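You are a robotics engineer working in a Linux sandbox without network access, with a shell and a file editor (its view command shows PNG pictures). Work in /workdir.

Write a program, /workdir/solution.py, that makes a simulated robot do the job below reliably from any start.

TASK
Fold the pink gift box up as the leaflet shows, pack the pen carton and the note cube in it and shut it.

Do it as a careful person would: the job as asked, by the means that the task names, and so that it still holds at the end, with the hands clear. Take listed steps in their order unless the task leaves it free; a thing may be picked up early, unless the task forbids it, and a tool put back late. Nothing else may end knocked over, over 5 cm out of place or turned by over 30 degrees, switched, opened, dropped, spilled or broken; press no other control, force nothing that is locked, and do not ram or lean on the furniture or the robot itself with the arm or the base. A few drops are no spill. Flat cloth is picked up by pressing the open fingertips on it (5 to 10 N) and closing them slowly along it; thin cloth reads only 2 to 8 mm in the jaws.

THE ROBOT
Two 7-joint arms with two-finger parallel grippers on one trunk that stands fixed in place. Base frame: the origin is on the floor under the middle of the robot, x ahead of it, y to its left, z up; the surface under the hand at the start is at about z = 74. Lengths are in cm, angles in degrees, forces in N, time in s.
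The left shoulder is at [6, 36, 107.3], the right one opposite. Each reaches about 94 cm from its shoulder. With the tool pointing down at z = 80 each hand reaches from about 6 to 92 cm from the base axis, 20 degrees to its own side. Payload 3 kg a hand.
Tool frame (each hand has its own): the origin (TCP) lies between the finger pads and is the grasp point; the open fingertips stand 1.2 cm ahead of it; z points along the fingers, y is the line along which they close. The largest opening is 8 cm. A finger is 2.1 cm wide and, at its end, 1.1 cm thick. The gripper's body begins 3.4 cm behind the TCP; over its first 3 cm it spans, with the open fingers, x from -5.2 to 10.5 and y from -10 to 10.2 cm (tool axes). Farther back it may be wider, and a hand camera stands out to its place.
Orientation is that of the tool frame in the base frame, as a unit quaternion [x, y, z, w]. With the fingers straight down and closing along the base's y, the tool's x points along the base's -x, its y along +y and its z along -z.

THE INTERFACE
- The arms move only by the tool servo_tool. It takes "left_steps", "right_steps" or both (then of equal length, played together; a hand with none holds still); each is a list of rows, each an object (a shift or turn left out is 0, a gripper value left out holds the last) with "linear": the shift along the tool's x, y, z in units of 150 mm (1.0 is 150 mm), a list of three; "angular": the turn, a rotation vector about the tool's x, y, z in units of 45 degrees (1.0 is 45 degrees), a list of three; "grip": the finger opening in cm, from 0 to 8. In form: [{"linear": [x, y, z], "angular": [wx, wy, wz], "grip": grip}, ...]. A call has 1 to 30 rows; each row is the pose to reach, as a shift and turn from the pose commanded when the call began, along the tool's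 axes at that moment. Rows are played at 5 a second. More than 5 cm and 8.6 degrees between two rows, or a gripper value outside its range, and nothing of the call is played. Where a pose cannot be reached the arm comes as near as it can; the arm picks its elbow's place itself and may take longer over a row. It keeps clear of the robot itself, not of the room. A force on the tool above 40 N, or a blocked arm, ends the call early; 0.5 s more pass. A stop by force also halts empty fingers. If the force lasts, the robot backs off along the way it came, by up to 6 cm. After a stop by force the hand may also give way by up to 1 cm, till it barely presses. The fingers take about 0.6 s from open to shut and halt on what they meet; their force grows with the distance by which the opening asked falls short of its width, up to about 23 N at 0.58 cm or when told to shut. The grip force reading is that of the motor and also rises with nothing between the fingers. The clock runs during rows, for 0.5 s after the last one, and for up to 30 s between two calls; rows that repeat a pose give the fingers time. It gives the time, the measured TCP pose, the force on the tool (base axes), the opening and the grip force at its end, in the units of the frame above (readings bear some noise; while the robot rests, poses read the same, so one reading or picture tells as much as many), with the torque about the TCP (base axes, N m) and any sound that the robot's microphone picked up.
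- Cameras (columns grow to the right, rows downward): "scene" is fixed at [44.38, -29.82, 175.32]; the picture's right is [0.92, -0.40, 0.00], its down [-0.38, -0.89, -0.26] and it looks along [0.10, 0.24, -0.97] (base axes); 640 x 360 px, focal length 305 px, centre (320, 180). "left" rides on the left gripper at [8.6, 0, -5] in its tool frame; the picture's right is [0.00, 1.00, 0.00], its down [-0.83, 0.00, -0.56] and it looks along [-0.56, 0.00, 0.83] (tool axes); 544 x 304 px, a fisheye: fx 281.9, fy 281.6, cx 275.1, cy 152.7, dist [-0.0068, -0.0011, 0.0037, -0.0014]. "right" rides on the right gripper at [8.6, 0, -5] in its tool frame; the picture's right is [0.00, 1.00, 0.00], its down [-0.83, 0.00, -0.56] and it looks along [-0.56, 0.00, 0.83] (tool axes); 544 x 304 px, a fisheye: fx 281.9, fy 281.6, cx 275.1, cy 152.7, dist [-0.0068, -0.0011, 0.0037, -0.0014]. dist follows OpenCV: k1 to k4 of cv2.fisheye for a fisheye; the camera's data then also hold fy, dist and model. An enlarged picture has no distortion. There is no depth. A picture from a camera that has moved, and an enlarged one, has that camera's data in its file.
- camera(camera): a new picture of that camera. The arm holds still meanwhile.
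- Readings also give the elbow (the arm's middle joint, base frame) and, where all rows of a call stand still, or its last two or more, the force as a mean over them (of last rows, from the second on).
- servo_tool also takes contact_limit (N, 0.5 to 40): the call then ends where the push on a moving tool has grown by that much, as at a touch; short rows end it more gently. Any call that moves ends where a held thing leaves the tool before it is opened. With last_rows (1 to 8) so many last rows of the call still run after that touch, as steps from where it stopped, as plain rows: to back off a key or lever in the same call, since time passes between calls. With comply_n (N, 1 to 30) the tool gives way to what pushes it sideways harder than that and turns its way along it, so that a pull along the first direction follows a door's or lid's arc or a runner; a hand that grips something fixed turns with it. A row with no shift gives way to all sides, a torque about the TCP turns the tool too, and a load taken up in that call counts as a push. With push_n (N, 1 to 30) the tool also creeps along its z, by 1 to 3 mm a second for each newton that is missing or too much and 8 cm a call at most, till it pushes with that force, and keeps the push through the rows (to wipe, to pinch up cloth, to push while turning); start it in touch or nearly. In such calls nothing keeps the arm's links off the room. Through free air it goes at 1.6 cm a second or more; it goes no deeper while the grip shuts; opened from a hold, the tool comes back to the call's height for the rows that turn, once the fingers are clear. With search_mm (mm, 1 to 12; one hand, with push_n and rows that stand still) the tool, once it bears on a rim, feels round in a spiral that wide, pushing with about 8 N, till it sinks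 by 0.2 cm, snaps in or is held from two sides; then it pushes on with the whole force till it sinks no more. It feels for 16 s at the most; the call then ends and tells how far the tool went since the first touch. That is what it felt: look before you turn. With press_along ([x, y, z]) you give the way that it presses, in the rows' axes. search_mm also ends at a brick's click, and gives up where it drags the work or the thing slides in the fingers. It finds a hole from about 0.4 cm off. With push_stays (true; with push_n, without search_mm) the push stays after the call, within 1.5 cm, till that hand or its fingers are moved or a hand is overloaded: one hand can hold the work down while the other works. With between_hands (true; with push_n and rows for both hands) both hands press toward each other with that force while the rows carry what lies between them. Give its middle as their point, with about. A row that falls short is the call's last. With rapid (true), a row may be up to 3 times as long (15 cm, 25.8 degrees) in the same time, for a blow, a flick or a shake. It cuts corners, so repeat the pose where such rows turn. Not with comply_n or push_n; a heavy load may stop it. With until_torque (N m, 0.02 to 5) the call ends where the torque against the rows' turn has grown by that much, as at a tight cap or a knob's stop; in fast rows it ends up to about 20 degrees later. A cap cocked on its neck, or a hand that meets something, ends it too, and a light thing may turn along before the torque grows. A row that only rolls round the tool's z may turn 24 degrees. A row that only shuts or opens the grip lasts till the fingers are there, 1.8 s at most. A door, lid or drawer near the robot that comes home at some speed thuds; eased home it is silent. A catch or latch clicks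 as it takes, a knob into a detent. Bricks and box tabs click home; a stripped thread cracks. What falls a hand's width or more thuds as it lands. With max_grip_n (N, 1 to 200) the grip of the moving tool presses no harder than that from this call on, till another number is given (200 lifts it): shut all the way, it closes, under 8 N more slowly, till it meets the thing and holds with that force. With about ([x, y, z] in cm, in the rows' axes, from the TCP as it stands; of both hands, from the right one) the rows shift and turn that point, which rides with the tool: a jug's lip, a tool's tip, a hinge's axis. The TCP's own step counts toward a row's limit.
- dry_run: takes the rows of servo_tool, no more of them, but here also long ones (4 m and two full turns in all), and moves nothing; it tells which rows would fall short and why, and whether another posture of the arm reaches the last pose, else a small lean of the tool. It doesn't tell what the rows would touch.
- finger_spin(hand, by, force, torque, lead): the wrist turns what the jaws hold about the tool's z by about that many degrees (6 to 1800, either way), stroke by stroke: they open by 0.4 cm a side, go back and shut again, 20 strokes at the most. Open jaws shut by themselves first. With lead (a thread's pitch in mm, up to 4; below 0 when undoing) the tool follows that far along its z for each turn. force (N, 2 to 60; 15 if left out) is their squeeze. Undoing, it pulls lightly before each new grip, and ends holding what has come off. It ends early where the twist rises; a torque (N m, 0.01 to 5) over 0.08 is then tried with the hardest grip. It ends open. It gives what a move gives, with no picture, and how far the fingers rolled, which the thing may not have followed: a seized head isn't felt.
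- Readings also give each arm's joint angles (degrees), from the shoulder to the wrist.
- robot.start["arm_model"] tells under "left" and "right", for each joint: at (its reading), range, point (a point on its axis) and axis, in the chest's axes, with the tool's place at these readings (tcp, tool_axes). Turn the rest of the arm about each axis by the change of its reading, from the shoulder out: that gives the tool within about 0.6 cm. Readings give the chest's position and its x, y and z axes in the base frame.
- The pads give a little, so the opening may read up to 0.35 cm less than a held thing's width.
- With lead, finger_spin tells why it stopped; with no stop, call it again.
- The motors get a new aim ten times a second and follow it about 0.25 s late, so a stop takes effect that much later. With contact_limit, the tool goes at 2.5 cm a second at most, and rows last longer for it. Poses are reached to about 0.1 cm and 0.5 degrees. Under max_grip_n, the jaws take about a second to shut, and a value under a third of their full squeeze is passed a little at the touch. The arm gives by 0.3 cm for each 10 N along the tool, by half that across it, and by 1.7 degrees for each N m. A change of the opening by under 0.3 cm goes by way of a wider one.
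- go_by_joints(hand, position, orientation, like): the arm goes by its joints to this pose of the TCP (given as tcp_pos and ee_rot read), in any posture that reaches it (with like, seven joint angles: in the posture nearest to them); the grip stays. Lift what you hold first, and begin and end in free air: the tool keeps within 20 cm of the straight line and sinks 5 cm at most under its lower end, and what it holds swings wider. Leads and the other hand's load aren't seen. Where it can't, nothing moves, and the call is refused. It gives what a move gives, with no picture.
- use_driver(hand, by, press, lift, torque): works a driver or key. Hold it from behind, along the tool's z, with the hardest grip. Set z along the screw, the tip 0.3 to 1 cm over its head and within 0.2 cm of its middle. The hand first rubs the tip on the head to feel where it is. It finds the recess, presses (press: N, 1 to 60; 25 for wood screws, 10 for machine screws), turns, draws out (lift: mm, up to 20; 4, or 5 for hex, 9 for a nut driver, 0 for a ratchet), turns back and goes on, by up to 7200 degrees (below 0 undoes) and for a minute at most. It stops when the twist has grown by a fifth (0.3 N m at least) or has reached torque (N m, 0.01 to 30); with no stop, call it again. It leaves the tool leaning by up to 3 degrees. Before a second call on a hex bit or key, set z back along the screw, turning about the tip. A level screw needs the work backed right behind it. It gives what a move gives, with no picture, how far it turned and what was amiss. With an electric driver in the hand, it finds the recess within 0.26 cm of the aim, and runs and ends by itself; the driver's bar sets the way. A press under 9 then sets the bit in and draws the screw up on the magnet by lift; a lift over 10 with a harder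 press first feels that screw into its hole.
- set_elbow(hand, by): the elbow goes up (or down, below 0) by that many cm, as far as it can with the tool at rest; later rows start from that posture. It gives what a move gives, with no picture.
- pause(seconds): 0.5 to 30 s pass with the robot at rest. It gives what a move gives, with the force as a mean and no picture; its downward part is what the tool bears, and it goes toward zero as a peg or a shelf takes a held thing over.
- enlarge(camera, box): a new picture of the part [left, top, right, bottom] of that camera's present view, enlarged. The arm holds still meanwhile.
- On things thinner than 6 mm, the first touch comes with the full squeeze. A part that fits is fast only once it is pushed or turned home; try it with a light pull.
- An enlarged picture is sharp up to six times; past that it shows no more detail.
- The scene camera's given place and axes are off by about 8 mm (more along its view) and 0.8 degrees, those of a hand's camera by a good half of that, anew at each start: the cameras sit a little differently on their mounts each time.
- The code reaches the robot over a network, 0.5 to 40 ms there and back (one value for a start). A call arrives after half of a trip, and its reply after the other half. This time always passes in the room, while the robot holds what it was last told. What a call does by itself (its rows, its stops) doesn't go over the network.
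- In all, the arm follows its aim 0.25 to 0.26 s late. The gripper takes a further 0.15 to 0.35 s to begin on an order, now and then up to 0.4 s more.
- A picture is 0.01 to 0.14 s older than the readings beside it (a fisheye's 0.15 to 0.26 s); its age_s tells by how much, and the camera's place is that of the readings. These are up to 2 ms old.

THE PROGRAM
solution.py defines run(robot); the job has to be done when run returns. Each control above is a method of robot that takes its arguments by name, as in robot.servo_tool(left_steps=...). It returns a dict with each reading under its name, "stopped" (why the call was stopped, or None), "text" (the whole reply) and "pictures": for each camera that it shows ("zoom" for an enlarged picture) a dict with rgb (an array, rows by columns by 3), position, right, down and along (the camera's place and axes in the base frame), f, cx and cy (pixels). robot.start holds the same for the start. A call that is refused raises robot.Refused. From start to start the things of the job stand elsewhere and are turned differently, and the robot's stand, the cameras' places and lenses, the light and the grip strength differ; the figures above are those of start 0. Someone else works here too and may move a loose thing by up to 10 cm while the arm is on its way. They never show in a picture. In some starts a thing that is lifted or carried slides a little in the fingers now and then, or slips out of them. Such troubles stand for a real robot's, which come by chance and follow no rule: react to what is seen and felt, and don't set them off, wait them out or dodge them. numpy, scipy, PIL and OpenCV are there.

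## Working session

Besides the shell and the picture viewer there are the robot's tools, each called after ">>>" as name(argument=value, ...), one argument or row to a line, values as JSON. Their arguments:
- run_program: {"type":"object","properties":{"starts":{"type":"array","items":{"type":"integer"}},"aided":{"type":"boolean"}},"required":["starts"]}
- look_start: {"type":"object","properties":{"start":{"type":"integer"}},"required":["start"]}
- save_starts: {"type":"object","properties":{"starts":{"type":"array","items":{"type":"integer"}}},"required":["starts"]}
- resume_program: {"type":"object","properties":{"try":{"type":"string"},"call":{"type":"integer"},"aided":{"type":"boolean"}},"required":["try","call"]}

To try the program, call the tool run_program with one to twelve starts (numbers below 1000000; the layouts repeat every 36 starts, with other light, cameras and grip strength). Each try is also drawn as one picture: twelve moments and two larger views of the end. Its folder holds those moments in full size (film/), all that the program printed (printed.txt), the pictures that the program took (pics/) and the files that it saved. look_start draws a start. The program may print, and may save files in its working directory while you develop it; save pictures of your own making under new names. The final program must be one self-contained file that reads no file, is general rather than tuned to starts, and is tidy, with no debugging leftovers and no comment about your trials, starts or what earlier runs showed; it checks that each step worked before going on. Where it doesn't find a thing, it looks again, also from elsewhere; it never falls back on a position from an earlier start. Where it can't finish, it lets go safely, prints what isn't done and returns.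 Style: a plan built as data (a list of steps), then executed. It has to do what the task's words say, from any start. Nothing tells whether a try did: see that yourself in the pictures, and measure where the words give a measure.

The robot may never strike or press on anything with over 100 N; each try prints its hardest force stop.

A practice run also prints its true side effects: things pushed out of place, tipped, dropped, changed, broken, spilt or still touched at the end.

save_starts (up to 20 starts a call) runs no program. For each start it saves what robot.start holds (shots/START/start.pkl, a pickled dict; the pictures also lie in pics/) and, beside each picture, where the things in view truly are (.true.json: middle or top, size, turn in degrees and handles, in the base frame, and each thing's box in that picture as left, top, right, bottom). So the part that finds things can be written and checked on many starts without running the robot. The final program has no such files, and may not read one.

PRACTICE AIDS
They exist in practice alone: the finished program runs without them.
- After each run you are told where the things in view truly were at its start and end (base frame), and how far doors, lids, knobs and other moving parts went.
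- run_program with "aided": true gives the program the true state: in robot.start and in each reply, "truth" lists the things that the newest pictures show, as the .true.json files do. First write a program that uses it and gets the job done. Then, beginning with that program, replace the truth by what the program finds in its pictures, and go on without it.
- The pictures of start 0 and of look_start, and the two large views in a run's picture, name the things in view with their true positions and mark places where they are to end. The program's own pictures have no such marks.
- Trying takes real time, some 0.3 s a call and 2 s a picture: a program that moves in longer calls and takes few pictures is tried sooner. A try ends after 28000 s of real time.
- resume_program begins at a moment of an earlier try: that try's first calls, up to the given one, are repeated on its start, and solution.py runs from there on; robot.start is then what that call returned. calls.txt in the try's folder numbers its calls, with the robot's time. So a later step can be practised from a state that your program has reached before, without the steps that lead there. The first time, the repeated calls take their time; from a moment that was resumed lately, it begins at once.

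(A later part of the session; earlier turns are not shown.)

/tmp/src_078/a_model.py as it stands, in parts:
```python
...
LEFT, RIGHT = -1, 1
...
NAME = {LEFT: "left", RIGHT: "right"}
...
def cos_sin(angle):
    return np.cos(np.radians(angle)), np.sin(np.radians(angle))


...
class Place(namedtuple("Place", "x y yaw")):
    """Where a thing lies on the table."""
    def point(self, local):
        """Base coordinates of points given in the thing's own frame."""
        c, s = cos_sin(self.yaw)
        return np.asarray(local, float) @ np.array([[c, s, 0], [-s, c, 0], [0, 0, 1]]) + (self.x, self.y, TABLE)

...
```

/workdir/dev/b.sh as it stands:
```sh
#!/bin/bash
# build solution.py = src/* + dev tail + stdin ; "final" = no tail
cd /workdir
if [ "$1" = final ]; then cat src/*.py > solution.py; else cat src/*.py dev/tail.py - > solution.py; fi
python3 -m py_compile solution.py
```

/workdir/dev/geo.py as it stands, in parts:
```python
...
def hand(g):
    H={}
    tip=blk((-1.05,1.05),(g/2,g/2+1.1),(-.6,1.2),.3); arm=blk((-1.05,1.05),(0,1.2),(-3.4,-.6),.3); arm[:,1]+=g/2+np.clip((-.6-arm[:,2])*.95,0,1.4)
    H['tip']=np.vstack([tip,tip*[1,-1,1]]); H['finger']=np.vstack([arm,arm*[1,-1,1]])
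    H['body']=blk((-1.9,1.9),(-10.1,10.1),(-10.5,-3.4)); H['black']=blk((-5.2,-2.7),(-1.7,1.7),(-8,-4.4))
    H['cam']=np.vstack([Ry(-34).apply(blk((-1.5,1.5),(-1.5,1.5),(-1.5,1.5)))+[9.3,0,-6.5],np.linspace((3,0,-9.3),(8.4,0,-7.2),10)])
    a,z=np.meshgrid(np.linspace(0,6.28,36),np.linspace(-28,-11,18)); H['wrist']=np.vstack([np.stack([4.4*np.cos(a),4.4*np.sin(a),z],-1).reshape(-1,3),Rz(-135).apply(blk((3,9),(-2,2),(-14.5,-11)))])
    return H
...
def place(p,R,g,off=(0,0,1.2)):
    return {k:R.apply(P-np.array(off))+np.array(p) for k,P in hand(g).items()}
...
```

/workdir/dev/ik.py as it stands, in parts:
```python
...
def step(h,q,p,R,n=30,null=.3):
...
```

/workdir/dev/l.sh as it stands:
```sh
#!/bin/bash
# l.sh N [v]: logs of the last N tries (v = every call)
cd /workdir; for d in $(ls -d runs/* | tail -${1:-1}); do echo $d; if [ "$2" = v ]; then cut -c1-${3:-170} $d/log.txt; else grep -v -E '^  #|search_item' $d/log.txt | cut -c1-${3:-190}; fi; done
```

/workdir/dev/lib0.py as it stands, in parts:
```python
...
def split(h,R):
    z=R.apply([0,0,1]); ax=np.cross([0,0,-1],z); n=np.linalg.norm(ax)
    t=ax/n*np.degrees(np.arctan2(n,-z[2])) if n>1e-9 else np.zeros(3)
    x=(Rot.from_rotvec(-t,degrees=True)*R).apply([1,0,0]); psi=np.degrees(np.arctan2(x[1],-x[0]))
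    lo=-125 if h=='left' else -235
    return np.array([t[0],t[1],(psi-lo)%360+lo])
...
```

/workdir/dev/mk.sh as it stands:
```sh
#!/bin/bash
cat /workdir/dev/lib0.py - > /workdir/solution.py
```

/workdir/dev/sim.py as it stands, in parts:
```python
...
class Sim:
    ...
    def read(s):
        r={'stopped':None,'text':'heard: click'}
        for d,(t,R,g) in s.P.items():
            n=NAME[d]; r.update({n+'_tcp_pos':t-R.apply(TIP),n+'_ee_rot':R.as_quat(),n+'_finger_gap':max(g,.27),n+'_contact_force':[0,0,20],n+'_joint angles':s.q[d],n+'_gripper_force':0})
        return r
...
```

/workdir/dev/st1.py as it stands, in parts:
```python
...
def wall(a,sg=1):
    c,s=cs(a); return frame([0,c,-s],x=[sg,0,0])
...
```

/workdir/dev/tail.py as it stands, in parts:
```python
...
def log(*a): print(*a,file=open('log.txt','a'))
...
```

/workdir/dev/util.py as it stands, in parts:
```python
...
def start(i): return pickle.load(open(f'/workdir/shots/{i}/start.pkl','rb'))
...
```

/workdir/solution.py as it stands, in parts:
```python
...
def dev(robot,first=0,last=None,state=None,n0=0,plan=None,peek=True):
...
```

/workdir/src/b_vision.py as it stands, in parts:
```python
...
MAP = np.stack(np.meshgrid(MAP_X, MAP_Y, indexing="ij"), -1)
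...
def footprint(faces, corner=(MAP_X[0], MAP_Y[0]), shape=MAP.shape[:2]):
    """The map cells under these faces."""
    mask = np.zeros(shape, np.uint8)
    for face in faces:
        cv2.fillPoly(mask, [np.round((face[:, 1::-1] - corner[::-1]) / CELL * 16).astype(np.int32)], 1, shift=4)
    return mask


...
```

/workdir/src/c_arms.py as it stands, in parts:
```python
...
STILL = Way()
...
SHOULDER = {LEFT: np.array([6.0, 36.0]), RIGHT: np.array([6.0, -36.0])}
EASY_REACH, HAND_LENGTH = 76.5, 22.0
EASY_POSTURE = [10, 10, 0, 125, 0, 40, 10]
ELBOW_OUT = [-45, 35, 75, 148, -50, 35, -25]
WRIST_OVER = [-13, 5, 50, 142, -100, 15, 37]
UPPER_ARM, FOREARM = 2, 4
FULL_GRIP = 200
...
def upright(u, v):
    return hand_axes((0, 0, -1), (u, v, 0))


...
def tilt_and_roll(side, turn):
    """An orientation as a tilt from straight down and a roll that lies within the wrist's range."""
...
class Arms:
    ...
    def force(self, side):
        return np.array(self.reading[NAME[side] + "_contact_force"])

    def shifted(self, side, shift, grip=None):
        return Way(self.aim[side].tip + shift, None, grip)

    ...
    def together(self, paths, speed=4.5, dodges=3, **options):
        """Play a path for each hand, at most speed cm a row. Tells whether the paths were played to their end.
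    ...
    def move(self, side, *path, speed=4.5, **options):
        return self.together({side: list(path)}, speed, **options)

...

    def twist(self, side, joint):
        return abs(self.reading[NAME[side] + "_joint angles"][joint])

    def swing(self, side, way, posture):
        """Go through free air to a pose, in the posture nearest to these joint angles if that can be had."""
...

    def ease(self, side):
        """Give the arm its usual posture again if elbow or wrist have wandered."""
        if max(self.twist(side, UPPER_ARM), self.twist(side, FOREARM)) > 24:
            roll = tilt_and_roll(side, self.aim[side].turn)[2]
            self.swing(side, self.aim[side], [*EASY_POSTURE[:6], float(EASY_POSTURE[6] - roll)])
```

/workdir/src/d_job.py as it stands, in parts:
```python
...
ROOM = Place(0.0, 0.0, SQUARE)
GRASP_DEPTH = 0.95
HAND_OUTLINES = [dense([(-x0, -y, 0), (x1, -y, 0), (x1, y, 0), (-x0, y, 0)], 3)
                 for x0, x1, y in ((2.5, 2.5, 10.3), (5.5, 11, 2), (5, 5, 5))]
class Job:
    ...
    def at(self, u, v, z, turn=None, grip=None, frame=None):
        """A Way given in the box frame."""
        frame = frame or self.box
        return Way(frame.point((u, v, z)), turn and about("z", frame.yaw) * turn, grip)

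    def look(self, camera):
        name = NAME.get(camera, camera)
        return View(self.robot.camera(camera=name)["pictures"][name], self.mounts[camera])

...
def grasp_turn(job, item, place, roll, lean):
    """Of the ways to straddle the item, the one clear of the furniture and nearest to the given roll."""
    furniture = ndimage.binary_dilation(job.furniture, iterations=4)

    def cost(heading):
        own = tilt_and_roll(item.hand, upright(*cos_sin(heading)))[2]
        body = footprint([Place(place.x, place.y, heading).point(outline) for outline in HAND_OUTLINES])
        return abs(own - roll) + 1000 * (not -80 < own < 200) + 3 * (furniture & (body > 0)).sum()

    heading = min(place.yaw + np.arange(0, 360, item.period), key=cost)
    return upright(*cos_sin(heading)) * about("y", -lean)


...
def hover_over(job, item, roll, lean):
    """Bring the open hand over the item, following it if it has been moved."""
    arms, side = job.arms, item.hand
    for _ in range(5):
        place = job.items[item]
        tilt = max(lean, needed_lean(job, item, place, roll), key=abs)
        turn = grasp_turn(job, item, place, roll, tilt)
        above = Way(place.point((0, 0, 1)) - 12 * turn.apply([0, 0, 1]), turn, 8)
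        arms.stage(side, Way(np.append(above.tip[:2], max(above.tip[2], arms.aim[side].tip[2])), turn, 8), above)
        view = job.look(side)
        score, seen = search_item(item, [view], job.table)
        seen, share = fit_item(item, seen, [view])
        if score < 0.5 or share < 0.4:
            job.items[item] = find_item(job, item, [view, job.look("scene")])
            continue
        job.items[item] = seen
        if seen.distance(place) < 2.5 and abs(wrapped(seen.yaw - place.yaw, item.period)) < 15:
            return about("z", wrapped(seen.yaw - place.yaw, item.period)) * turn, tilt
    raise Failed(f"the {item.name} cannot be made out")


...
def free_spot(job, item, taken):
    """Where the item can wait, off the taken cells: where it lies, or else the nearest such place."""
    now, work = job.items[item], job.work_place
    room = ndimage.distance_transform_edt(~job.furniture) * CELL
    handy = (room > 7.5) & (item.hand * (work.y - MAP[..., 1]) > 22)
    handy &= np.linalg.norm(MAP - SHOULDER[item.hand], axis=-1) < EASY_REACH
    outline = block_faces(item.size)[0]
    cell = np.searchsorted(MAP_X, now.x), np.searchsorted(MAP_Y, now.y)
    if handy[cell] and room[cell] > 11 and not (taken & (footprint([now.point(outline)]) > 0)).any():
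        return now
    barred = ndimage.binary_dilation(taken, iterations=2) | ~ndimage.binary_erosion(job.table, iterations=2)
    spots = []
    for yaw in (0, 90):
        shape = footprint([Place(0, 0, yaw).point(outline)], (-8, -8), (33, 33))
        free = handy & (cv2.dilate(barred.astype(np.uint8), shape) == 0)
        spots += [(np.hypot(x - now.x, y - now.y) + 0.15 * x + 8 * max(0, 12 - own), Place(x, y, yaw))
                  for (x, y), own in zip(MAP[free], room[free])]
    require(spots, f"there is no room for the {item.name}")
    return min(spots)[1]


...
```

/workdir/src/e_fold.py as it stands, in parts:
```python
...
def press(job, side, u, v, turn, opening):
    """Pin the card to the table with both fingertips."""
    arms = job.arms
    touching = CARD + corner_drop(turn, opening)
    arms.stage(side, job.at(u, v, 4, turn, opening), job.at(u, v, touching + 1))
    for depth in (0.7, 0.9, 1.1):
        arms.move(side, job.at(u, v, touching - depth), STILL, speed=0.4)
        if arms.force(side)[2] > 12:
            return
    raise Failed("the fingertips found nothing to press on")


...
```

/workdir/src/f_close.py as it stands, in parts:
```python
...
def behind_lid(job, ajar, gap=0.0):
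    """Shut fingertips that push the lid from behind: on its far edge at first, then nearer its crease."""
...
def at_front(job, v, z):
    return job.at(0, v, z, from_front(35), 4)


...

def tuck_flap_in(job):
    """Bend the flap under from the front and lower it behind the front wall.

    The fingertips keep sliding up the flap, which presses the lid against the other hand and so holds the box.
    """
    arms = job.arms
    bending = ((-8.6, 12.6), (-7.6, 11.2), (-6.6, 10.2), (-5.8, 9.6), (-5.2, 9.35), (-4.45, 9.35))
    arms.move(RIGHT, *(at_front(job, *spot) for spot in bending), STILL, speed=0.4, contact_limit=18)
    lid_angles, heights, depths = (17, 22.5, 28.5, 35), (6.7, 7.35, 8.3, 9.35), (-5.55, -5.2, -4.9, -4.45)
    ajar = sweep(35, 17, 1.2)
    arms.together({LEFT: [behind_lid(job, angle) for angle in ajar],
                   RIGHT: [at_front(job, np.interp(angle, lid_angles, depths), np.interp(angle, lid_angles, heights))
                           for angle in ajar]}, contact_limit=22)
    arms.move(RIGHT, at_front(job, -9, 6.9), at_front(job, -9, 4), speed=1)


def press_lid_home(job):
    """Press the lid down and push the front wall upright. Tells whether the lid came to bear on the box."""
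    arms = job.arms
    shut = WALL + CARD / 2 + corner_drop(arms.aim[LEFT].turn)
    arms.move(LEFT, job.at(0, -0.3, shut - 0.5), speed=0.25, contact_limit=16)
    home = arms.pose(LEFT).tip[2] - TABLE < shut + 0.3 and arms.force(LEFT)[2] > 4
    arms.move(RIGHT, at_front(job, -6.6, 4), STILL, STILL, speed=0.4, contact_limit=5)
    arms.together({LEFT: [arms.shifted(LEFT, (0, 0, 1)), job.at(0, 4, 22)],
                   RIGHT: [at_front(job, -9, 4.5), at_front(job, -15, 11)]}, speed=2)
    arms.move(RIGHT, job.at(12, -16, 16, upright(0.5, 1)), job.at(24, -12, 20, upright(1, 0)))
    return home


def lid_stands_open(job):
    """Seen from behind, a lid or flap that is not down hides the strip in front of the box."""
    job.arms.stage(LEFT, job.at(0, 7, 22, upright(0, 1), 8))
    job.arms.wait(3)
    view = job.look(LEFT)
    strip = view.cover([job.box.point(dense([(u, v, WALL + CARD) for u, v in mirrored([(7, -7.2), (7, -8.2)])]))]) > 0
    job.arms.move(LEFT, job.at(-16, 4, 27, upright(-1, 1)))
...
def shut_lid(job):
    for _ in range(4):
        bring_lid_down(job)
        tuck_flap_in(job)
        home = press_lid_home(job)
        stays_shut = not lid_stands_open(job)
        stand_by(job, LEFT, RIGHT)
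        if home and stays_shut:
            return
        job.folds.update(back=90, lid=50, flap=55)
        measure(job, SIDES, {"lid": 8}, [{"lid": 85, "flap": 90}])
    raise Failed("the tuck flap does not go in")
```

```bash
cd /workdir; cat > dev/j6.py <<'E'
import sys,re,glob
for d in sys.argv[1:]:
    L=open(d+'/log.txt').read().split('\n'); step={}; s=None; pos={}
    for l in L:
        if l.startswith('== '): s=l.split()[1]
        m=re.match(r'[ !] #(\d+) (.*)',l)
        if m: step[int(m[1])]=s; pos[int(m[1])]=m[2]
    best={}
    for l in open(d+'/jlog.txt'):
        n=int(l.split()[0]); J=[eval(x) for x in re.findall(r'\[[^\]]*\]',l)]
        for h,j in zip('lr',J):
            if j[5]<14 or j[3]>170:
                k=(step.get(n),h)
                if k not in best or j[5]<best[k][1][5]: best[k]=(n,j)
    print(d[5:],*[f"\n    {k[0]}{k[1]} #{v[0]} {v[1]}" for k,v in best.items()])
E
python3 dev/j6.py runs/088_* runs/089_*; cat dev/ik.py | head -50
```

```text
088_start47 
    6r #88 [-14, 20, 41, 148, -53, 7, -15]
088_start49 
    6r #88 [-16, 22, 44, 147, -57, 9, -11] 
    9r #118 [-27, 26, 54, 147, -71, 13, 0] 
    11r #140 [6, 33, 18, 129, -100, 4, 27] 
    12r #143 [6, 33, 18, 129, -100, 4, 27] 
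    19r #194 [42, 28, -15, 141, -7, -1, 36] 
    30r #304 [-2, 27, 2, 145, 13, -4, -13]
088_start56 
    11r #129 [0, 35, 22, 128, -98, 6, 22] 
    12r #132 [0, 35, 22, 128, -98, 6, 22] 
    19r #182 [40, 29, -14, 139, 0, -1, 29] 
    30r #292 [-4, 26, 4, 146, 18, -4, -20]
088_start71 
    2r #19 [2, 15, -1, 164, 25, 0, -24] 
    3l #48 [21, 23, 0, 149, 0, 8, -69] 
    3r #48 [35, 26, -5, 144, 10, 11, -69] 
    6r #80 [-5, 15, 34, 155, -55, 2, -9] 
    7r #95 [-27, 32, 33, 148, -55, 6, -32] 
    8r #98 [-27, 32, 33, 148, -55, 6, -32] 
    9r #110 [-24, 19, 52, 154, -76, 7, 10] 
    11r #132 [10, 29, 17, 134, -119, 4, 50] 
    12r #135 [10, 29, 17, 134, -119, 4, 50] 
    13r #140 [-11, 33, 36, 141, -54, 10, -17] 
    19r #181 [48, 25, -25, 147, -43, -6, 70] 
    20l #196 [-17, 35, 39, 140, -74, 12, -2] 
    21l #199 [-17, 35, 39, 140, -74, 12, -2] 
    29l #307 [26, 20, -2, 156, 8, 4, -74] 
    30r #339 [-55, -36, 71, 173, 79, 32, -58]
089_start47 
    6r #86 [-17, 21, 43, 148, -56, 8, -13] 
    7r #101 [-31, 35, 39, 143, -48, 12, -40] 
    8r #105 [-29, 36, 37, 142, -50, 12, -40] 
    9r #117 [-26, 24, 52, 149, -72, 11, 1] 
    11r #139 [3, 33, 20, 130, -101, 4, 26] 
    12r #143 [3, 32, 20, 130, -101, 5, 26] 
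    19r #189 [41, 28, -15, 142, -6, -2, 34] 
    30r #302 [52, 12, -27, 156, 12, 2, 13]
089_start50 
    2r #23 [16, 22, -7, 146, 13, 12, -39] 
    3r #40 [29, 27, -4, 140, 9, 13, -74] 
    6r #71 [-11, 16, 39, 153, -55, 4, -12] 
    7r #90 [-30, 33, 35, 147, -55, 8, -35] 
    8r #93 [-30, 33, 35, 147, -55, 8, -35] 
    9r #106 [-31, 21, 56, 154, -79, 9, 7] 
    11r #128 [3, 30, 23, 134, -114, 6, 43] 
    12r #132 [3, 30, 23, 134, -114, 7, 43] 
    13r #137 [-13, 34, 37, 139, -56, 11, -18] 
    19r #178 [46, 25, -22, 147, -31, -5, 58] 
    30r #287 [-9, 22, 11, 155, 25, -10, -24]
089_start51 
    1l #14 [13, 26, -6, 141, 12, 13, -26] 
    2r #27 [5, 17, -5, 158, 18, 5, -17] 
    6r #85 [-18, 22, 43, 148, -56, 7, -14] 
    7r #104 [-32, 37, 38, 142, -52, 12, -38] 
    8r #107 [-32, 37, 38, 142, -52, 12, -38] 
    9r #120 [-28, 24, 53, 150, -71, 11, -1] 
    11r #142 [3, 33, 20, 130, -102, 4, 28] 
    12r #146 [3, 33, 20, 130, -102, 5, 28] 
    19r #193 [42, 28, -16, 142, -6, -2, 35] 
    30r #308 [39, 36, 4, 103, 162, -33, -124]
089_start55 
    1l #13 [28, 25, -11, 144, 22, 12, 56] 
    6r #85 [-16, 21, 42, 148, -56, 7, -13] 
    7r #100 [-32, 35, 40, 143, -49, 12, -39] 
    8r #104 [-30, 36, 37, 142, -50, 12, -38] 
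    9r #116 [-25, 24, 52, 149, -71, 11, 1] 
    11r #138 [4, 33, 19, 130, -101, 4, 26] 
    12r #142 [4, 33, 19, 129, -102, 4, 28] 
    19r #192 [41, 28, -15, 142, -4, -3, 32] 
    30r #301 [-1, 29, 0, 140, 12, -1, -13]
089_start57 
    2r #27 [8, 19, -7, 155, 21, 7, -20] 
    6r #84 [-18, 22, 44, 148, -55, 8, -14] 
    7r #100 [-31, 37, 38, 142, -52, 12, -36] 
    8r #103 [-31, 37, 38, 142, -52, 12, -37] 
    9r #115 [-26, 24, 52, 149, -71, 11, 0] 
    11r #137 [3, 33, 20, 130, -100, 4, 25] 
    12r #141 [3, 33, 20, 130, -101, 5, 26] 
    19r #192 [42, 28, -16, 142, -5, -2, 34] 
    30r #303 [-3, 16, 13, 152, 90, -5, -82]
089_start71 
    1l #13 [1, 20, -3, 155, 9, 5, -8] 
    2r #27 [9, 16, 0, 164, 25, 1, -17] 
    3l #57 [21, 23, 0, 150, 2, 7, -72] 
    3r #57 [38, 26, -6, 144, 12, 11, -69] 
    4r #77 [114, 45, -43, 135, -72, 8, -27] 
    6r #100 [-4, 19, 38, 149, -58, 6, -3] 
    7r #119 [-22, 34, 34, 145, -58, 8, -25] 
    8r #122 [-22, 34, 34, 145, -58, 8, -25] 
    9r #135 [-18, 24, 52, 148, -75, 12, 13] 
    11r #157 [11, 30, 20, 132, -108, 7, 42] 
    12r #161 [11, 30, 20, 132, -108, 7, 42] 
    13r #166 [-8, 35, 37, 137, -55, 12, -14] 
    17l #190 [-26, 36, 43, 142, -69, 13, -13] 
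    18l #197 [-26, 36, 43, 143, -68, 13, -13] 
    19l #206 [-26, 36, 43, 143, -68, 13, -13] 
    19r #207 [51, 26, -21, 146, -22, -3, 56] 
    20l #222 [-20, 33, 37, 143, -73, 9, -6] 
    21l #226 [-19, 33, 37, 143, -74, 9, -6] 
    22l #231 [-24, 35, 42, 143, -66, 12, -14] 
    23l #240 [-24, 35, 42, 143, -66, 12, -14] 
    24l #247 [-24, 35, 42, 143, -66, 12, -15] 
    29l #294 [-5, 19, -2, 157, 10, 5, -17] 
    30r #314 [-47, -39, 73, 173, 78, 33, -48]
import numpy as np,pickle
from scipy.spatial.transform import Rotation as Rot
from scipy.optimize import least_squares
S=pickle.load(open('/workdir/shots/0/start.pkl','rb'))
M=S['arm_model']; CH=np.array([0,0,107.3])
def rod(a,t):
    K=np.array([[0,-a[2],a[1]],[a[2],0,-a[0]],[-a[1],a[0],0]]); return np.eye(3)+np.sin(t)*K+(1-np.cos(t))*K@K
def fk(h,q):
    m=M[h]; R=np.eye(3); t=np.zeros(3); pts=[]; ax=[]
    for i in range(7):
        a=np.array(m['axis'][i]); a=a/np.linalg.norm(a); p=np.array(m['point'][i])
        pts.append(R@p+t+CH); ax.append(R@a)
        r=rod(a,np.radians(q[i]-m['at'][i])); t=R@(p-r@p)+t; R=R@r
    return R@np.array(m['tcp'])+t+CH,R@np.array(m['tool_axes']).T,np.array(pts),np.array(ax)
def step(h,q,p,R,n=30,null=.3):
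    rg=np.array(M[h]['range'],float); mid=rg.mean(1); half=(rg[:,1]-rg[:,0])/2; q=np.array(q,float)
    for k in range(n):
        P,Q,pts,ax=fk(h,q)
        e=np.r_[(p-P)/30,Rot.from_matrix(R@Q.T).as_rotvec()]
        J=np.vstack([np.cross(ax,P-pts).T/30,ax.T]); Jp=J.T@np.linalg.inv(J@J.T+1e-3*np.eye(6))
        x=(q-mid)/half; g=-x**7*null
        dq=Jp@e+(np.eye(7)-np.linalg.pinv(J)@J)@g
        q=np.clip(q+np.degrees(np.clip(dq,-.2,.2)),rg[:,0]+2,rg[:,1]-2)
    P,Q,pts,ax=fk(h,q)
    return q,np.linalg.norm(P-p),np.degrees(Rot.from_matrix(R@Q.T).magnitude()),pts
def follow(h,poses,q=None):
    q=M[h]['at'] if q is None else q; out=[]
    for p,R in poses:
        P,Q,_,_=fk(h,q); rv=Rot.from_matrix(Q.T@R.as_matrix()).as_rotvec()
        for k in range(1,9): q,e,a,pts=step(h,q,P+(p-P)*k/8,Q@Rot.from_rotvec(rv*k/8).as_matrix(),4 if k<8 else 15)
        out.append((q,e,a,pts))
    return out
```

```bash
cd /workdir; python3 - <<'E'
def sub(f,a,b):
    s=open(f).read(); assert s.count(a)==1,(f,a,s.count(a)); open(f,'w').write(s.replace(a,b))
f='src/c_arms.py'
sub(f,'''EASY_POSTURE = [10, 10, 0, 125, 0, 40, 10]
''','''EASY_POSTURE = [10, 10, 0, 125, 0, 40, 10]
ELBOW_ASIDE = [-35, 25, 45, 148, -50, 25, 50]
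''')
sub(f,'UPPER_ARM, FOREARM = 2, 4','UPPER_ARM, FOREARM, WRIST = 2, 4, 5')
sub(f,'''    def twist(self, side, joint):
        return abs(self.reading[NAME[side] + "_joint angles"][joint])
''','''    def joint(self, side, number):
        return self.reading[NAME[side] + "_joint angles"][number]
''')
sub(f,'''    def ease(self, side):
        """Give the arm its usual posture again if elbow or wrist have wandered."""
        if max(self.twist(side, UPPER_ARM), self.twist(side, FOREARM)) > 24:
            roll = tilt_and_roll(side, self.aim[side].turn)[2]
            self.swing(side, self.aim[side], [*EASY_POSTURE[:6], float(EASY_POSTURE[6] - roll)])
''','''    def adopt(self, side, posture):
        """Take up a posture, given for a hand without roll, and leave the hand where it is."""
        roll = tilt_and_roll(side, self.aim[side].turn)[2]
        self.swing(side, self.aim[side], [*posture[:-1], float(posture[-1] - roll)])

    def ease(self, side):
        """Give the arm its usual posture again if elbow or wrist have wandered."""
        if max(abs(self.joint(side, UPPER_ARM)), abs(self.joint(side, FOREARM))) > 24:
            self.adopt(side, EASY_POSTURE)

    def keep_wrist_bent(self, side):
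        """Put the elbow aside if the wrist is about to straighten, for there it may flip over."""
        if self.joint(side, WRIST) < 27:
            self.adopt(side, ELBOW_ASIDE)
''')
f='src/d_job.py'
sub(f,'''turn, 8), above)
        view = job.look(side)''','''turn, 8), above)
        arms.keep_wrist_bent(side)
        view = job.look(side)''')
sub(f,'''    handy &= np.linalg.norm(MAP - SHOULDER[item.hand], axis=-1) < EASY_REACH
''','''    reach = np.linalg.norm(MAP - SHOULDER[item.hand], axis=-1)
    handy &= (reach > 42) & (reach < EASY_REACH)
''')
sub(f,'''    """Of the ways to straddle the item, the one clear of the furniture and nearest to the given roll."""''',
'''    """Of the ways to straddle the item, the one clear of furniture and shoulder that is nearest to the given roll."""''')
sub(f,'''        body = footprint([Place(place.x, place.y, heading).point(outline) for outline in HAND_OUTLINES])
        return abs(own - roll) + 1000 * (not -80 < own < 200) + 3 * (furniture & (body > 0)).sum()
''','''        hand = Place(place.x, place.y, heading)
        body = footprint([hand.point(outline) for outline in HAND_OUTLINES])
        wrist = hand.point(((HAND_LENGTH + HOVER) * cos_sin(lean)[1], 0, 0))[:2]
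        cramped = max(0.0, 31 - np.linalg.norm(wrist - SHOULDER[item.hand]))
        return abs(own - roll) + 1000 * (not -80 < own < 200) + 3 * (furniture & (body > 0)).sum() + 80 * cramped
''')
sub(f,'GRASP_DEPTH = 0.95','GRASP_DEPTH, HOVER = 0.95, 12')
sub(f,'- 12 * turn.apply([0, 0, 1]), turn, 8)','- HOVER * turn.apply([0, 0, 1]), turn, 8)')
f='src/f_close.py'
sub(f,'''    arms.together({LEFT: [behind_lid(job, angle) for angle in ajar],
                   RIGHT: [at_front(job, np.interp(angle, lid_angles, depths), np.interp(angle, lid_angles, heights))
                           for angle in ajar]}, contact_limit=22)
    arms.move(RIGHT, at_front(job, -9, 6.9), at_front(job, -9, 4), speed=1)
''','''    following = [at_front(job, np.interp(angle, lid_angles, depths), np.interp(angle, lid_angles, heights)) for angle in ajar]
    entered = arms.together({LEFT: [behind_lid(job, angle) for angle in ajar], RIGHT: following}, contact_limit=10)
    arms.move(RIGHT, at_front(job, -9, 6.9), at_front(job, -9, 4), speed=1)
    return entered and arms.force(LEFT)[2] < 11
''')
sub(f,'''    """Bend the flap under from the front and lower it behind the front wall.
''','''    """Bend the flap under from the front and lower it behind the front wall. Tells whether it met no resistance.
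''')
sub(f,'''    arms.together({LEFT: [arms.shifted(LEFT, (0, 0, 1)), job.at(0, 4, 22)],
                   RIGHT: [at_front(job, -9, 4.5), at_front(job, -15, 11)]}, speed=2)
    arms.move(RIGHT, job.at(12, -16, 16, upright(0.5, 1)), job.at(24, -12, 20, upright(1, 0)))
    return home
''','''    return home


def back_off_lid(job):
    arms = job.arms
    arms.together({LEFT: [arms.shifted(LEFT, (0, 0, 1)), job.at(0, 7, 22)],
                   RIGHT: [at_front(job, -9, 4.5), at_front(job, -15, 11)]}, speed=2)
    arms.move(RIGHT, job.at(12, -16, 16, upright(0.5, 1)), job.at(24, -12, 20, upright(1, 0)))
''')
sub(f,'''        tuck_flap_in(job)
        home = press_lid_home(job)
''','''        home = tuck_flap_in(job) and press_lid_home(job)
        back_off_lid(job)
''')
sub(f,'''[{"lid": 85, "flap": 90}])''','''[{"lid": 10}, {"lid": 30}, {"lid": 85, "flap": 90}])''')
E
cat dev/res.py; python3 dev/res.py runs/089_start51 30
```

```text
import sys,glob,base64,zlib,subprocess
# usage: res.py <try> <step number in that try> [last] [step number now]
t,k=sys.argv[1],int(sys.argv[2]); last=sys.argv[3] if len(sys.argv)>3 else 'None'; now=sys.argv[4] if len(sys.argv)>4 else k
f=sorted(glob.glob(f'/workdir/runs/{t}/state_{k}_*.pkl'))[0]; n=int(f.split('_')[-1][:-4])
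S=base64.b64encode(zlib.compress(open(f,'rb').read())).decode()
subprocess.run(['/workdir/dev/b.sh'],input=f"def run(robot): dev(robot,{now},{last},'{S}',{n})\n",text=True); print('resume',t,'call',n)Traceback (most recent call last):
  File "/workdir/dev/res.py", line 4, in <module>
    f=sorted(glob.glob(f'/workdir/runs/{t}/state_{k}_*.pkl'))[0]; n=int(f.split('_')[-1][:-4])
      ~~~~~~~~~~~~~~~~~~~~~~~~~~~~~~~~~~~~~~~~~~~~~~~~~~~~~~~^^^
IndexError: list index out of range
```

```bash
cd /workdir; python3 dev/res.py 089_start71 31
```

```text
resume 089_start71 call 332
```

>>> resume_program(
  try="089_start71",
  call=332,
  aided=true,
)

```text
start 71: the program ran to its end; ended at 715 s after 8 calls; force stops 1, the hardest at 40 N; side effects: none; picture: runs/090_start71/film.png
truly, at the start (base frame, cm): pink gift box middle [46.3, 7.2, 74.1], turned -55.0 degrees; pen carton middle [44.6, 39.0, 74.8], turned -176.0 degrees; pink gift box inside top [46.6, 7.4, 74.3], turned -55.0 degrees; note cube middle [42.3, -15.6, 75.2], turned -54.0 degrees; pink gift box right inner wall middle [57.0, -8.2, 74.1], turned to 0.0 degrees (shut 90.0, open 0.0); pink gift box right wall top middle [55.2, -5.7, 74.1], turned to 0.0 degrees (shut 90.0, open 0.0); pink gift box right outer wall middle [53.5, -3.2, 74.1], turned to -0.0 degrees (shut 90.0, open 0.0); pink gift box right back ear middle [60.2, 2.1, 74.1], turned to 0.0 degrees (shut 90.0, open 0.0); pink gift box right front ear middle [46.2, -7.6, 74.1], turned to -0.0 degrees (shut 90.0, open 0.0); pink gift box left lid wing middle [54.3, 25.9, 74.1], turned to 0.0 degrees (shut 90.0, open 0.0); pink gift box right lid wing middle [66.6, 8.3, 74.1], turned to 0.0 degrees (shut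 90.0, open 0.0); pink gift box back wall middle [53.4, 12.1, 74.1], turned to -0.0 degrees (shut 90.0, open 0.0); pink gift box front wall middle [39.2, 2.2, 74.1], turned to 0.0 degrees (shut 90.0, open 0.0); pink gift box tuck flap middle [67.0, 21.6, 74.1], turned to -0.0 degrees (shut 90.0, open 0.0); pink gift box left back ear middle [46.3, 22.0, 74.1], turned to 0.0 degrees (shut 90.0, open 0.0); pink gift box lid middle [60.3, 17.0, 74.1], turned to -0.0 degrees (shut 90.0, open 0.0)
truly, at the end (base frame, cm): pink gift box middle [41.0, 6.3, 74.1], turned -86.0 degrees; pen carton middle [47.3, 4.5, 75.1], turned 90.0 degrees; pink gift box inside top [41.4, 6.3, 74.3], turned -86.0 degrees; note cube middle [52.0, 4.3, 75.5], turned -90.0 degrees; pink gift box back wall middle [49.7, 6.9, 74.1], turned to -0.0 degrees (shut 90.0, open 0.0); pink gift box lid middle [58.1, 7.4, 74.2], turned to 0.0 degrees (shut 90.0, open 0.0); pink gift box right back ear middle [50.3, -5.2, 74.2], turned to 0.0 degrees (shut 90.0, open 0.0); pink gift box front wall middle [32.5, 5.7, 74.6], turned to 10.1 degrees (shut 90.0, open 0.0); pink gift box right lid wing middle [59.0, -3.3, 74.2], turned to 0.1 degrees (shut 90.0, open 0.0); pink gift box right front ear middle [33.4, -6.3, 74.6], turned to -0.0 degrees (shut 90.0, open 0.0); pink gift box right outer wall middle [41.9, -6.3, 74.2], turned to 0.2 degrees (shut 90.0, open 0.0); pink gift box left back ear middle [48.7, 18.9, 74.2], turned to 0.1 degrees (shut 90.0, open 0.0); pink gift box tuck flap middle [66.2, 8.0, 74.2], turned to 0.0 degrees (shut 90.0, open 0.0); pink gift box left lid wing middle [57.6, 18.1, 74.2], turned to 0.0 degrees (shut 90.0, open 0.0); pink gift box right wall top middle [42.1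, -9.4, 74.2], turned to -0.1 degrees (shut 90.0, open 0.0); pink gift box left front ear middle [31.8, 17.8, 74.6], turned to -0.0 degrees (shut 90.0, open 0.0)
truly, parts that move: pink gift box right inner wall turns from 90 (shut) to 0 (open) degrees: 0 at the start, -0.3 to 0.1 on the way, -0.3 at the end; pink gift box right wall top turns from 90 (shut) to 0 (open) degrees: 0 at the start, -0.1 to 0 on the way, -0.1 at the end; pink gift box right outer wall turns from 90 (shut) to 0 (open) degrees: -0 at the start, -0 to 0.2 on the way, 0.2 at the end; pink gift box right back ear turns from 90 (shut) to 0 (open) degrees: 0 at the start, 0 to 0.1 on the way, 0 at the end; pink gift box right front ear turns from 90 (shut) to 0 (open) degrees: -0 at the start, -0 to -0 on the way, -0 at the end; pink gift box left lid wing turns from 90 (shut) to 0 (open) degrees: 0 at the start, 0 to 0 on the way, 0 at the end; pink gift box right lid wing turns from 90 (shut) to 0 (open) degrees: 0 at the start, 0 to 0.2 on the way, 0.1 at the end; pink gift box back wall turns from 90 (shut) to 0 (open) degrees: -0 at the start, -0.4 to 2.5 on the way, -0 at the end
FAILED shut the lid the box is not where and as it should be
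```

```bash
cd /workdir; python3 dev/res.py 089_start57 31; python3 - <<'E'
s=open('/workdir/solution.py').read()
s=s.replace("def run(robot): dev(","""_af=at_front; _N=[0]
def at_front(job,v,z): return _af(job,v,z+(0.6 if _N[0]==1 and z>7 else 0))
_b=bring_lid_down
def bring_lid_down(job): _b(job); _N[0]+=1
def run(robot): dev(""")
open('/workdir/solution.py','w').write(s)
E
```

```text
resume 089_start57 call 317
```

>>> resume_program(
  try="089_start57",
  call=317,
  aided=true,
)

```text
start 57: the program ran to its end; ended at 685 s after 8 calls; force stops 0; side effects: desk set lid is still touched; picture: runs/091_start57/film.png
truly, at the start (base frame, cm): pink gift box middle [50.6, 3.6, 74.1], turned -69.0 degrees; pen carton middle [63.2, 35.2, 74.8], turned 165.0 degrees; pink gift box inside top [51.0, 3.7, 74.3], turned -69.0 degrees; note cube middle [47.2, -28.3, 75.2], turned 113.0 degrees; pink gift box left lid wing middle [63.0, 19.7, 74.1], turned to 0.0 degrees (shut 90.0, open 0.0); pink gift box left back ear middle [54.3, 17.9, 74.1], turned to 0.0 degrees (shut 90.0, open 0.0); pink gift box right inner wall middle [57.2, -13.9, 74.1], turned to 0.0 degrees (shut 90.0, open 0.0); pink gift box right wall top middle [56.1, -11.1, 74.1], turned to 0.0 degrees (shut 90.0, open 0.0); pink gift box right front ear middle [46.9, -10.7, 74.1], turned to -0.0 degrees (shut 90.0, open 0.0); pink gift box right outer wall middle [55.1, -8.2, 74.1], turned to -0.0 degrees (shut 90.0, open 0.0); pink gift box left inner wall middle [44.0, 21.1, 74.1], turned to 0.0 degrees (shut 90.0, open 0.0); pink gift box left wall top middle [45.1, 18.3, 74.1], turned to 0.0 degrees (shut 90.0, open 0.0); pink gift box lid middle [66.7,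 9.6, 74.1], turned to -0.0 degrees (shut 90.0, open 0.0); pink gift box tuck flap middle [74.3, 12.5, 74.1], turned to -0.0 degrees (shut 90.0, open 0.0); pink gift box left outer wall middle [46.2, 15.4, 74.1], turned to -0.0 degrees (shut 90.0, open 0.0); pink gift box right back ear middle [62.8, -4.7, 74.1], turned to 0.0 degrees (shut 90.0, open 0.0)
truly, at the end (base frame, cm): pink gift box middle [52.4, 1.2, 77.5], turned -91.0 degrees; pen carton middle [48.8, 0.6, 76.2], turned -91.0 degrees; pink gift box inside top [52.7, 1.2, 77.8], turned -91.0 degrees; note cube middle [43.8, -38.9, 75.2], turned 92.0 degrees; pink gift box back wall middle [55.8, 1.1, 83.1], turned to 88.0 degrees (shut 90.0, open 0.0); pink gift box lid middle [52.9, 1.2, 91.0], turned to -18.2 degrees (shut 90.0, open 0.0); pink gift box right back ear middle [53.5, -8.6, 81.6], turned to 84.1 degrees (shut 90.0, open 0.0); pink gift box left back ear middle [53.9, 10.6, 81.6], turned to 89.5 degrees (shut 90.0, open 0.0); pink gift box right lid wing middle [50.8, -7.6, 90.7], turned to 88.7 degrees (shut 90.0, open 0.0); pink gift box front wall middle [45.9, 1.3, 76.3], turned to 87.7 degrees (shut 90.0, open 0.0); pink gift box tuck flap middle [49.3, 1.2, 97.6], turned to 48.8 degrees (shut 90.0, open 0.0); pink gift box right inner wall middle [49.1, -9.9, 81.9], turned to 57.0 degrees (shut 90.0, open 0.0); pink gift box right outer wall middle [51.1, -10.6, 79.0], turned to 44.0 degrees (shut 90.0, open 0.0); pink gift box left inner wall middle [51.0, 10.3, 79.8], turned to 97.0 degrees (shut 90.0, open 0.0); pink gift box left outer wall middle [51.0, 11.0, 79.7], turned to 89.5 degrees (shut 90.0, open 0.0); pink gift box left wall top middle [49.5, 10.7, 82.0], turned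 to 82.2 degrees (shut 90.0, open 0.0)
truly, parts that move: pink gift box left lid wing turns from 90 (shut) to 0 (open) degrees: 0 at the start, 0 to 172 on the way, 84.5 at the end; pink gift box left back ear turns from 90 (shut) to 0 (open) degrees: 0 at the start, -1.1 to 106.9 on the way, 89.5 at the end; pink gift box right inner wall turns from 90 (shut) to 0 (open) degrees: 0 at the start, 0 to 99.4 on the way, 57 at the end; pink gift box right wall top turns from 90 (shut) to 0 (open) degrees: 0 at the start, -0.4 to 99.3 on the way, 56 at the end; pink gift box right front ear turns from 90 (shut) to 0 (open) degrees: -0 at the start, -6.7 to 141.8 on the way, 83.8 at the end; pink gift box right outer wall turns from 90 (shut) to 0 (open) degrees: -0 at the start, -0 to 90.4 on the way, 44 at the end; pink gift box left inner wall turns from 90 (shut) to 0 (open) degrees: 0 at the start, 0 to 110 on the way, 97 at the end; pink gift box left wall top turns from 90 (shut) to 0 (open) degrees: 0 at the start, 0 to 98.6 on the way, 82.2 at the end
FAILED shut the lid the box is not where and as it should be
```

```bash
cd /workdir; dev/l.sh 1 v 170
```

```text
runs/091_start57
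== 31 shut the lid after call 317 t=0 box(54.9, 1.4, -88.0, 0) lbe=90 lfe=90 liw=97 llw=84 low=90 lwt=82 rbe=81 rfe=84 riw=55 rlw=89 row=46 rwt=56
  #319 l(0.0,16.1,25.1) g0.01 r(0.0,-14.0,7.1) g3.98 fw=87 l=-31 tf=49
  #320 l(-0.1,16.1,12.2) g0.01 r(-0.1,-8.1,6.4) g3.98 bw=84 l=-36 tf=60
  #321 r(0.0,-6.3,5.6) F[0 -1 2] g3.98 
  #322 l(0.2,2.1,8.9) g0.01 box(52.4, 1.2, -91.0, 34) bw=88 l=-18 rbe=84 riw=57 row=44
  #323 r(0.1,-12.1,12.9) g3.98 box(52.4, 1.2, -91.0, 35) tf=49
    fit_box [54.7 0.9 -94.5] err [2.3 -0.3 -3.5] share 0.16 {'lid': 54, 'flap': 74}
    search_box [51.9 -0.1 -98.1] err [-0.5 -1.3 -7.1]
    fit_box [54.7 0.9 -94.5] err [2.3 -0.3 -3.5] share 0.16 {'lid': 54, 'flap': 74}
    fit_box [51.9 -0.5 -91.2] err [-0.5 -1.7 -0.2] share 0.28 {'lid': 55, 'flap': 53}
FAILED 31 shut the lid Failed('the box is not where and as it should be') 
```

```bash
cd /workdir; python3 - <<'E'
def sub(f,a,b):
    s=open(f).read(); assert s.count(a)==1,(f,a,s.count(a)); open(f,'w').write(s.replace(a,b))
f='src/f_close.py'
sub(f,'(-6.6, 10.2), (-5.8, 9.6), (-5.2, 9.35), (-4.45, 9.35))','(-6.6, 10.05), (-5.85, 9.3), (-5.3, 8.95), (-4.6, 8.95))')
sub(f,'(6.7, 7.35, 8.3, 9.35), (-5.55, -5.2, -4.9, -4.45)','(6.7, 7.3, 8.05, 8.95), (-5.55, -5.22, -4.95, -4.6)')
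f='src/e_fold.py'
sub(f,'''    for depth in (0.7, 0.9, 1.1):
        arms.move(side, job.at(u, v, touching - depth), STILL, speed=0.4)
        if arms.force(side)[2] > 12:
            return
''','''    depth = 0.65
    for _ in range(6):
        arms.move(side, job.at(u, v, touching - depth), STILL, speed=0.4)
        lacking = 16.5 - arms.force(side)[2]
        if abs(lacking) < 4.5:
            return
        depth = min(1.4, depth + 0.022 * lacking)
''')
E
cat > dev/inj.py <<'E'
_af=at_front; _N=[0,0]
def at_front(job,v,z): return _af(job,v,z+(0.9 if _N[0]==1 and _N[1] and z>7 else 0))
_b=bring_lid_down
def bring_lid_down(job): _b(job); _N[0]+=1
def run(robot):
    _N[1]=int(abs(robot.start['left_tcp_pos'][0])*100)%3==0; log('! INJECT',_N[1])
    dev(robot,peek=False)
E
dev/b.sh < dev/inj.py
```

```text
(no output)
```

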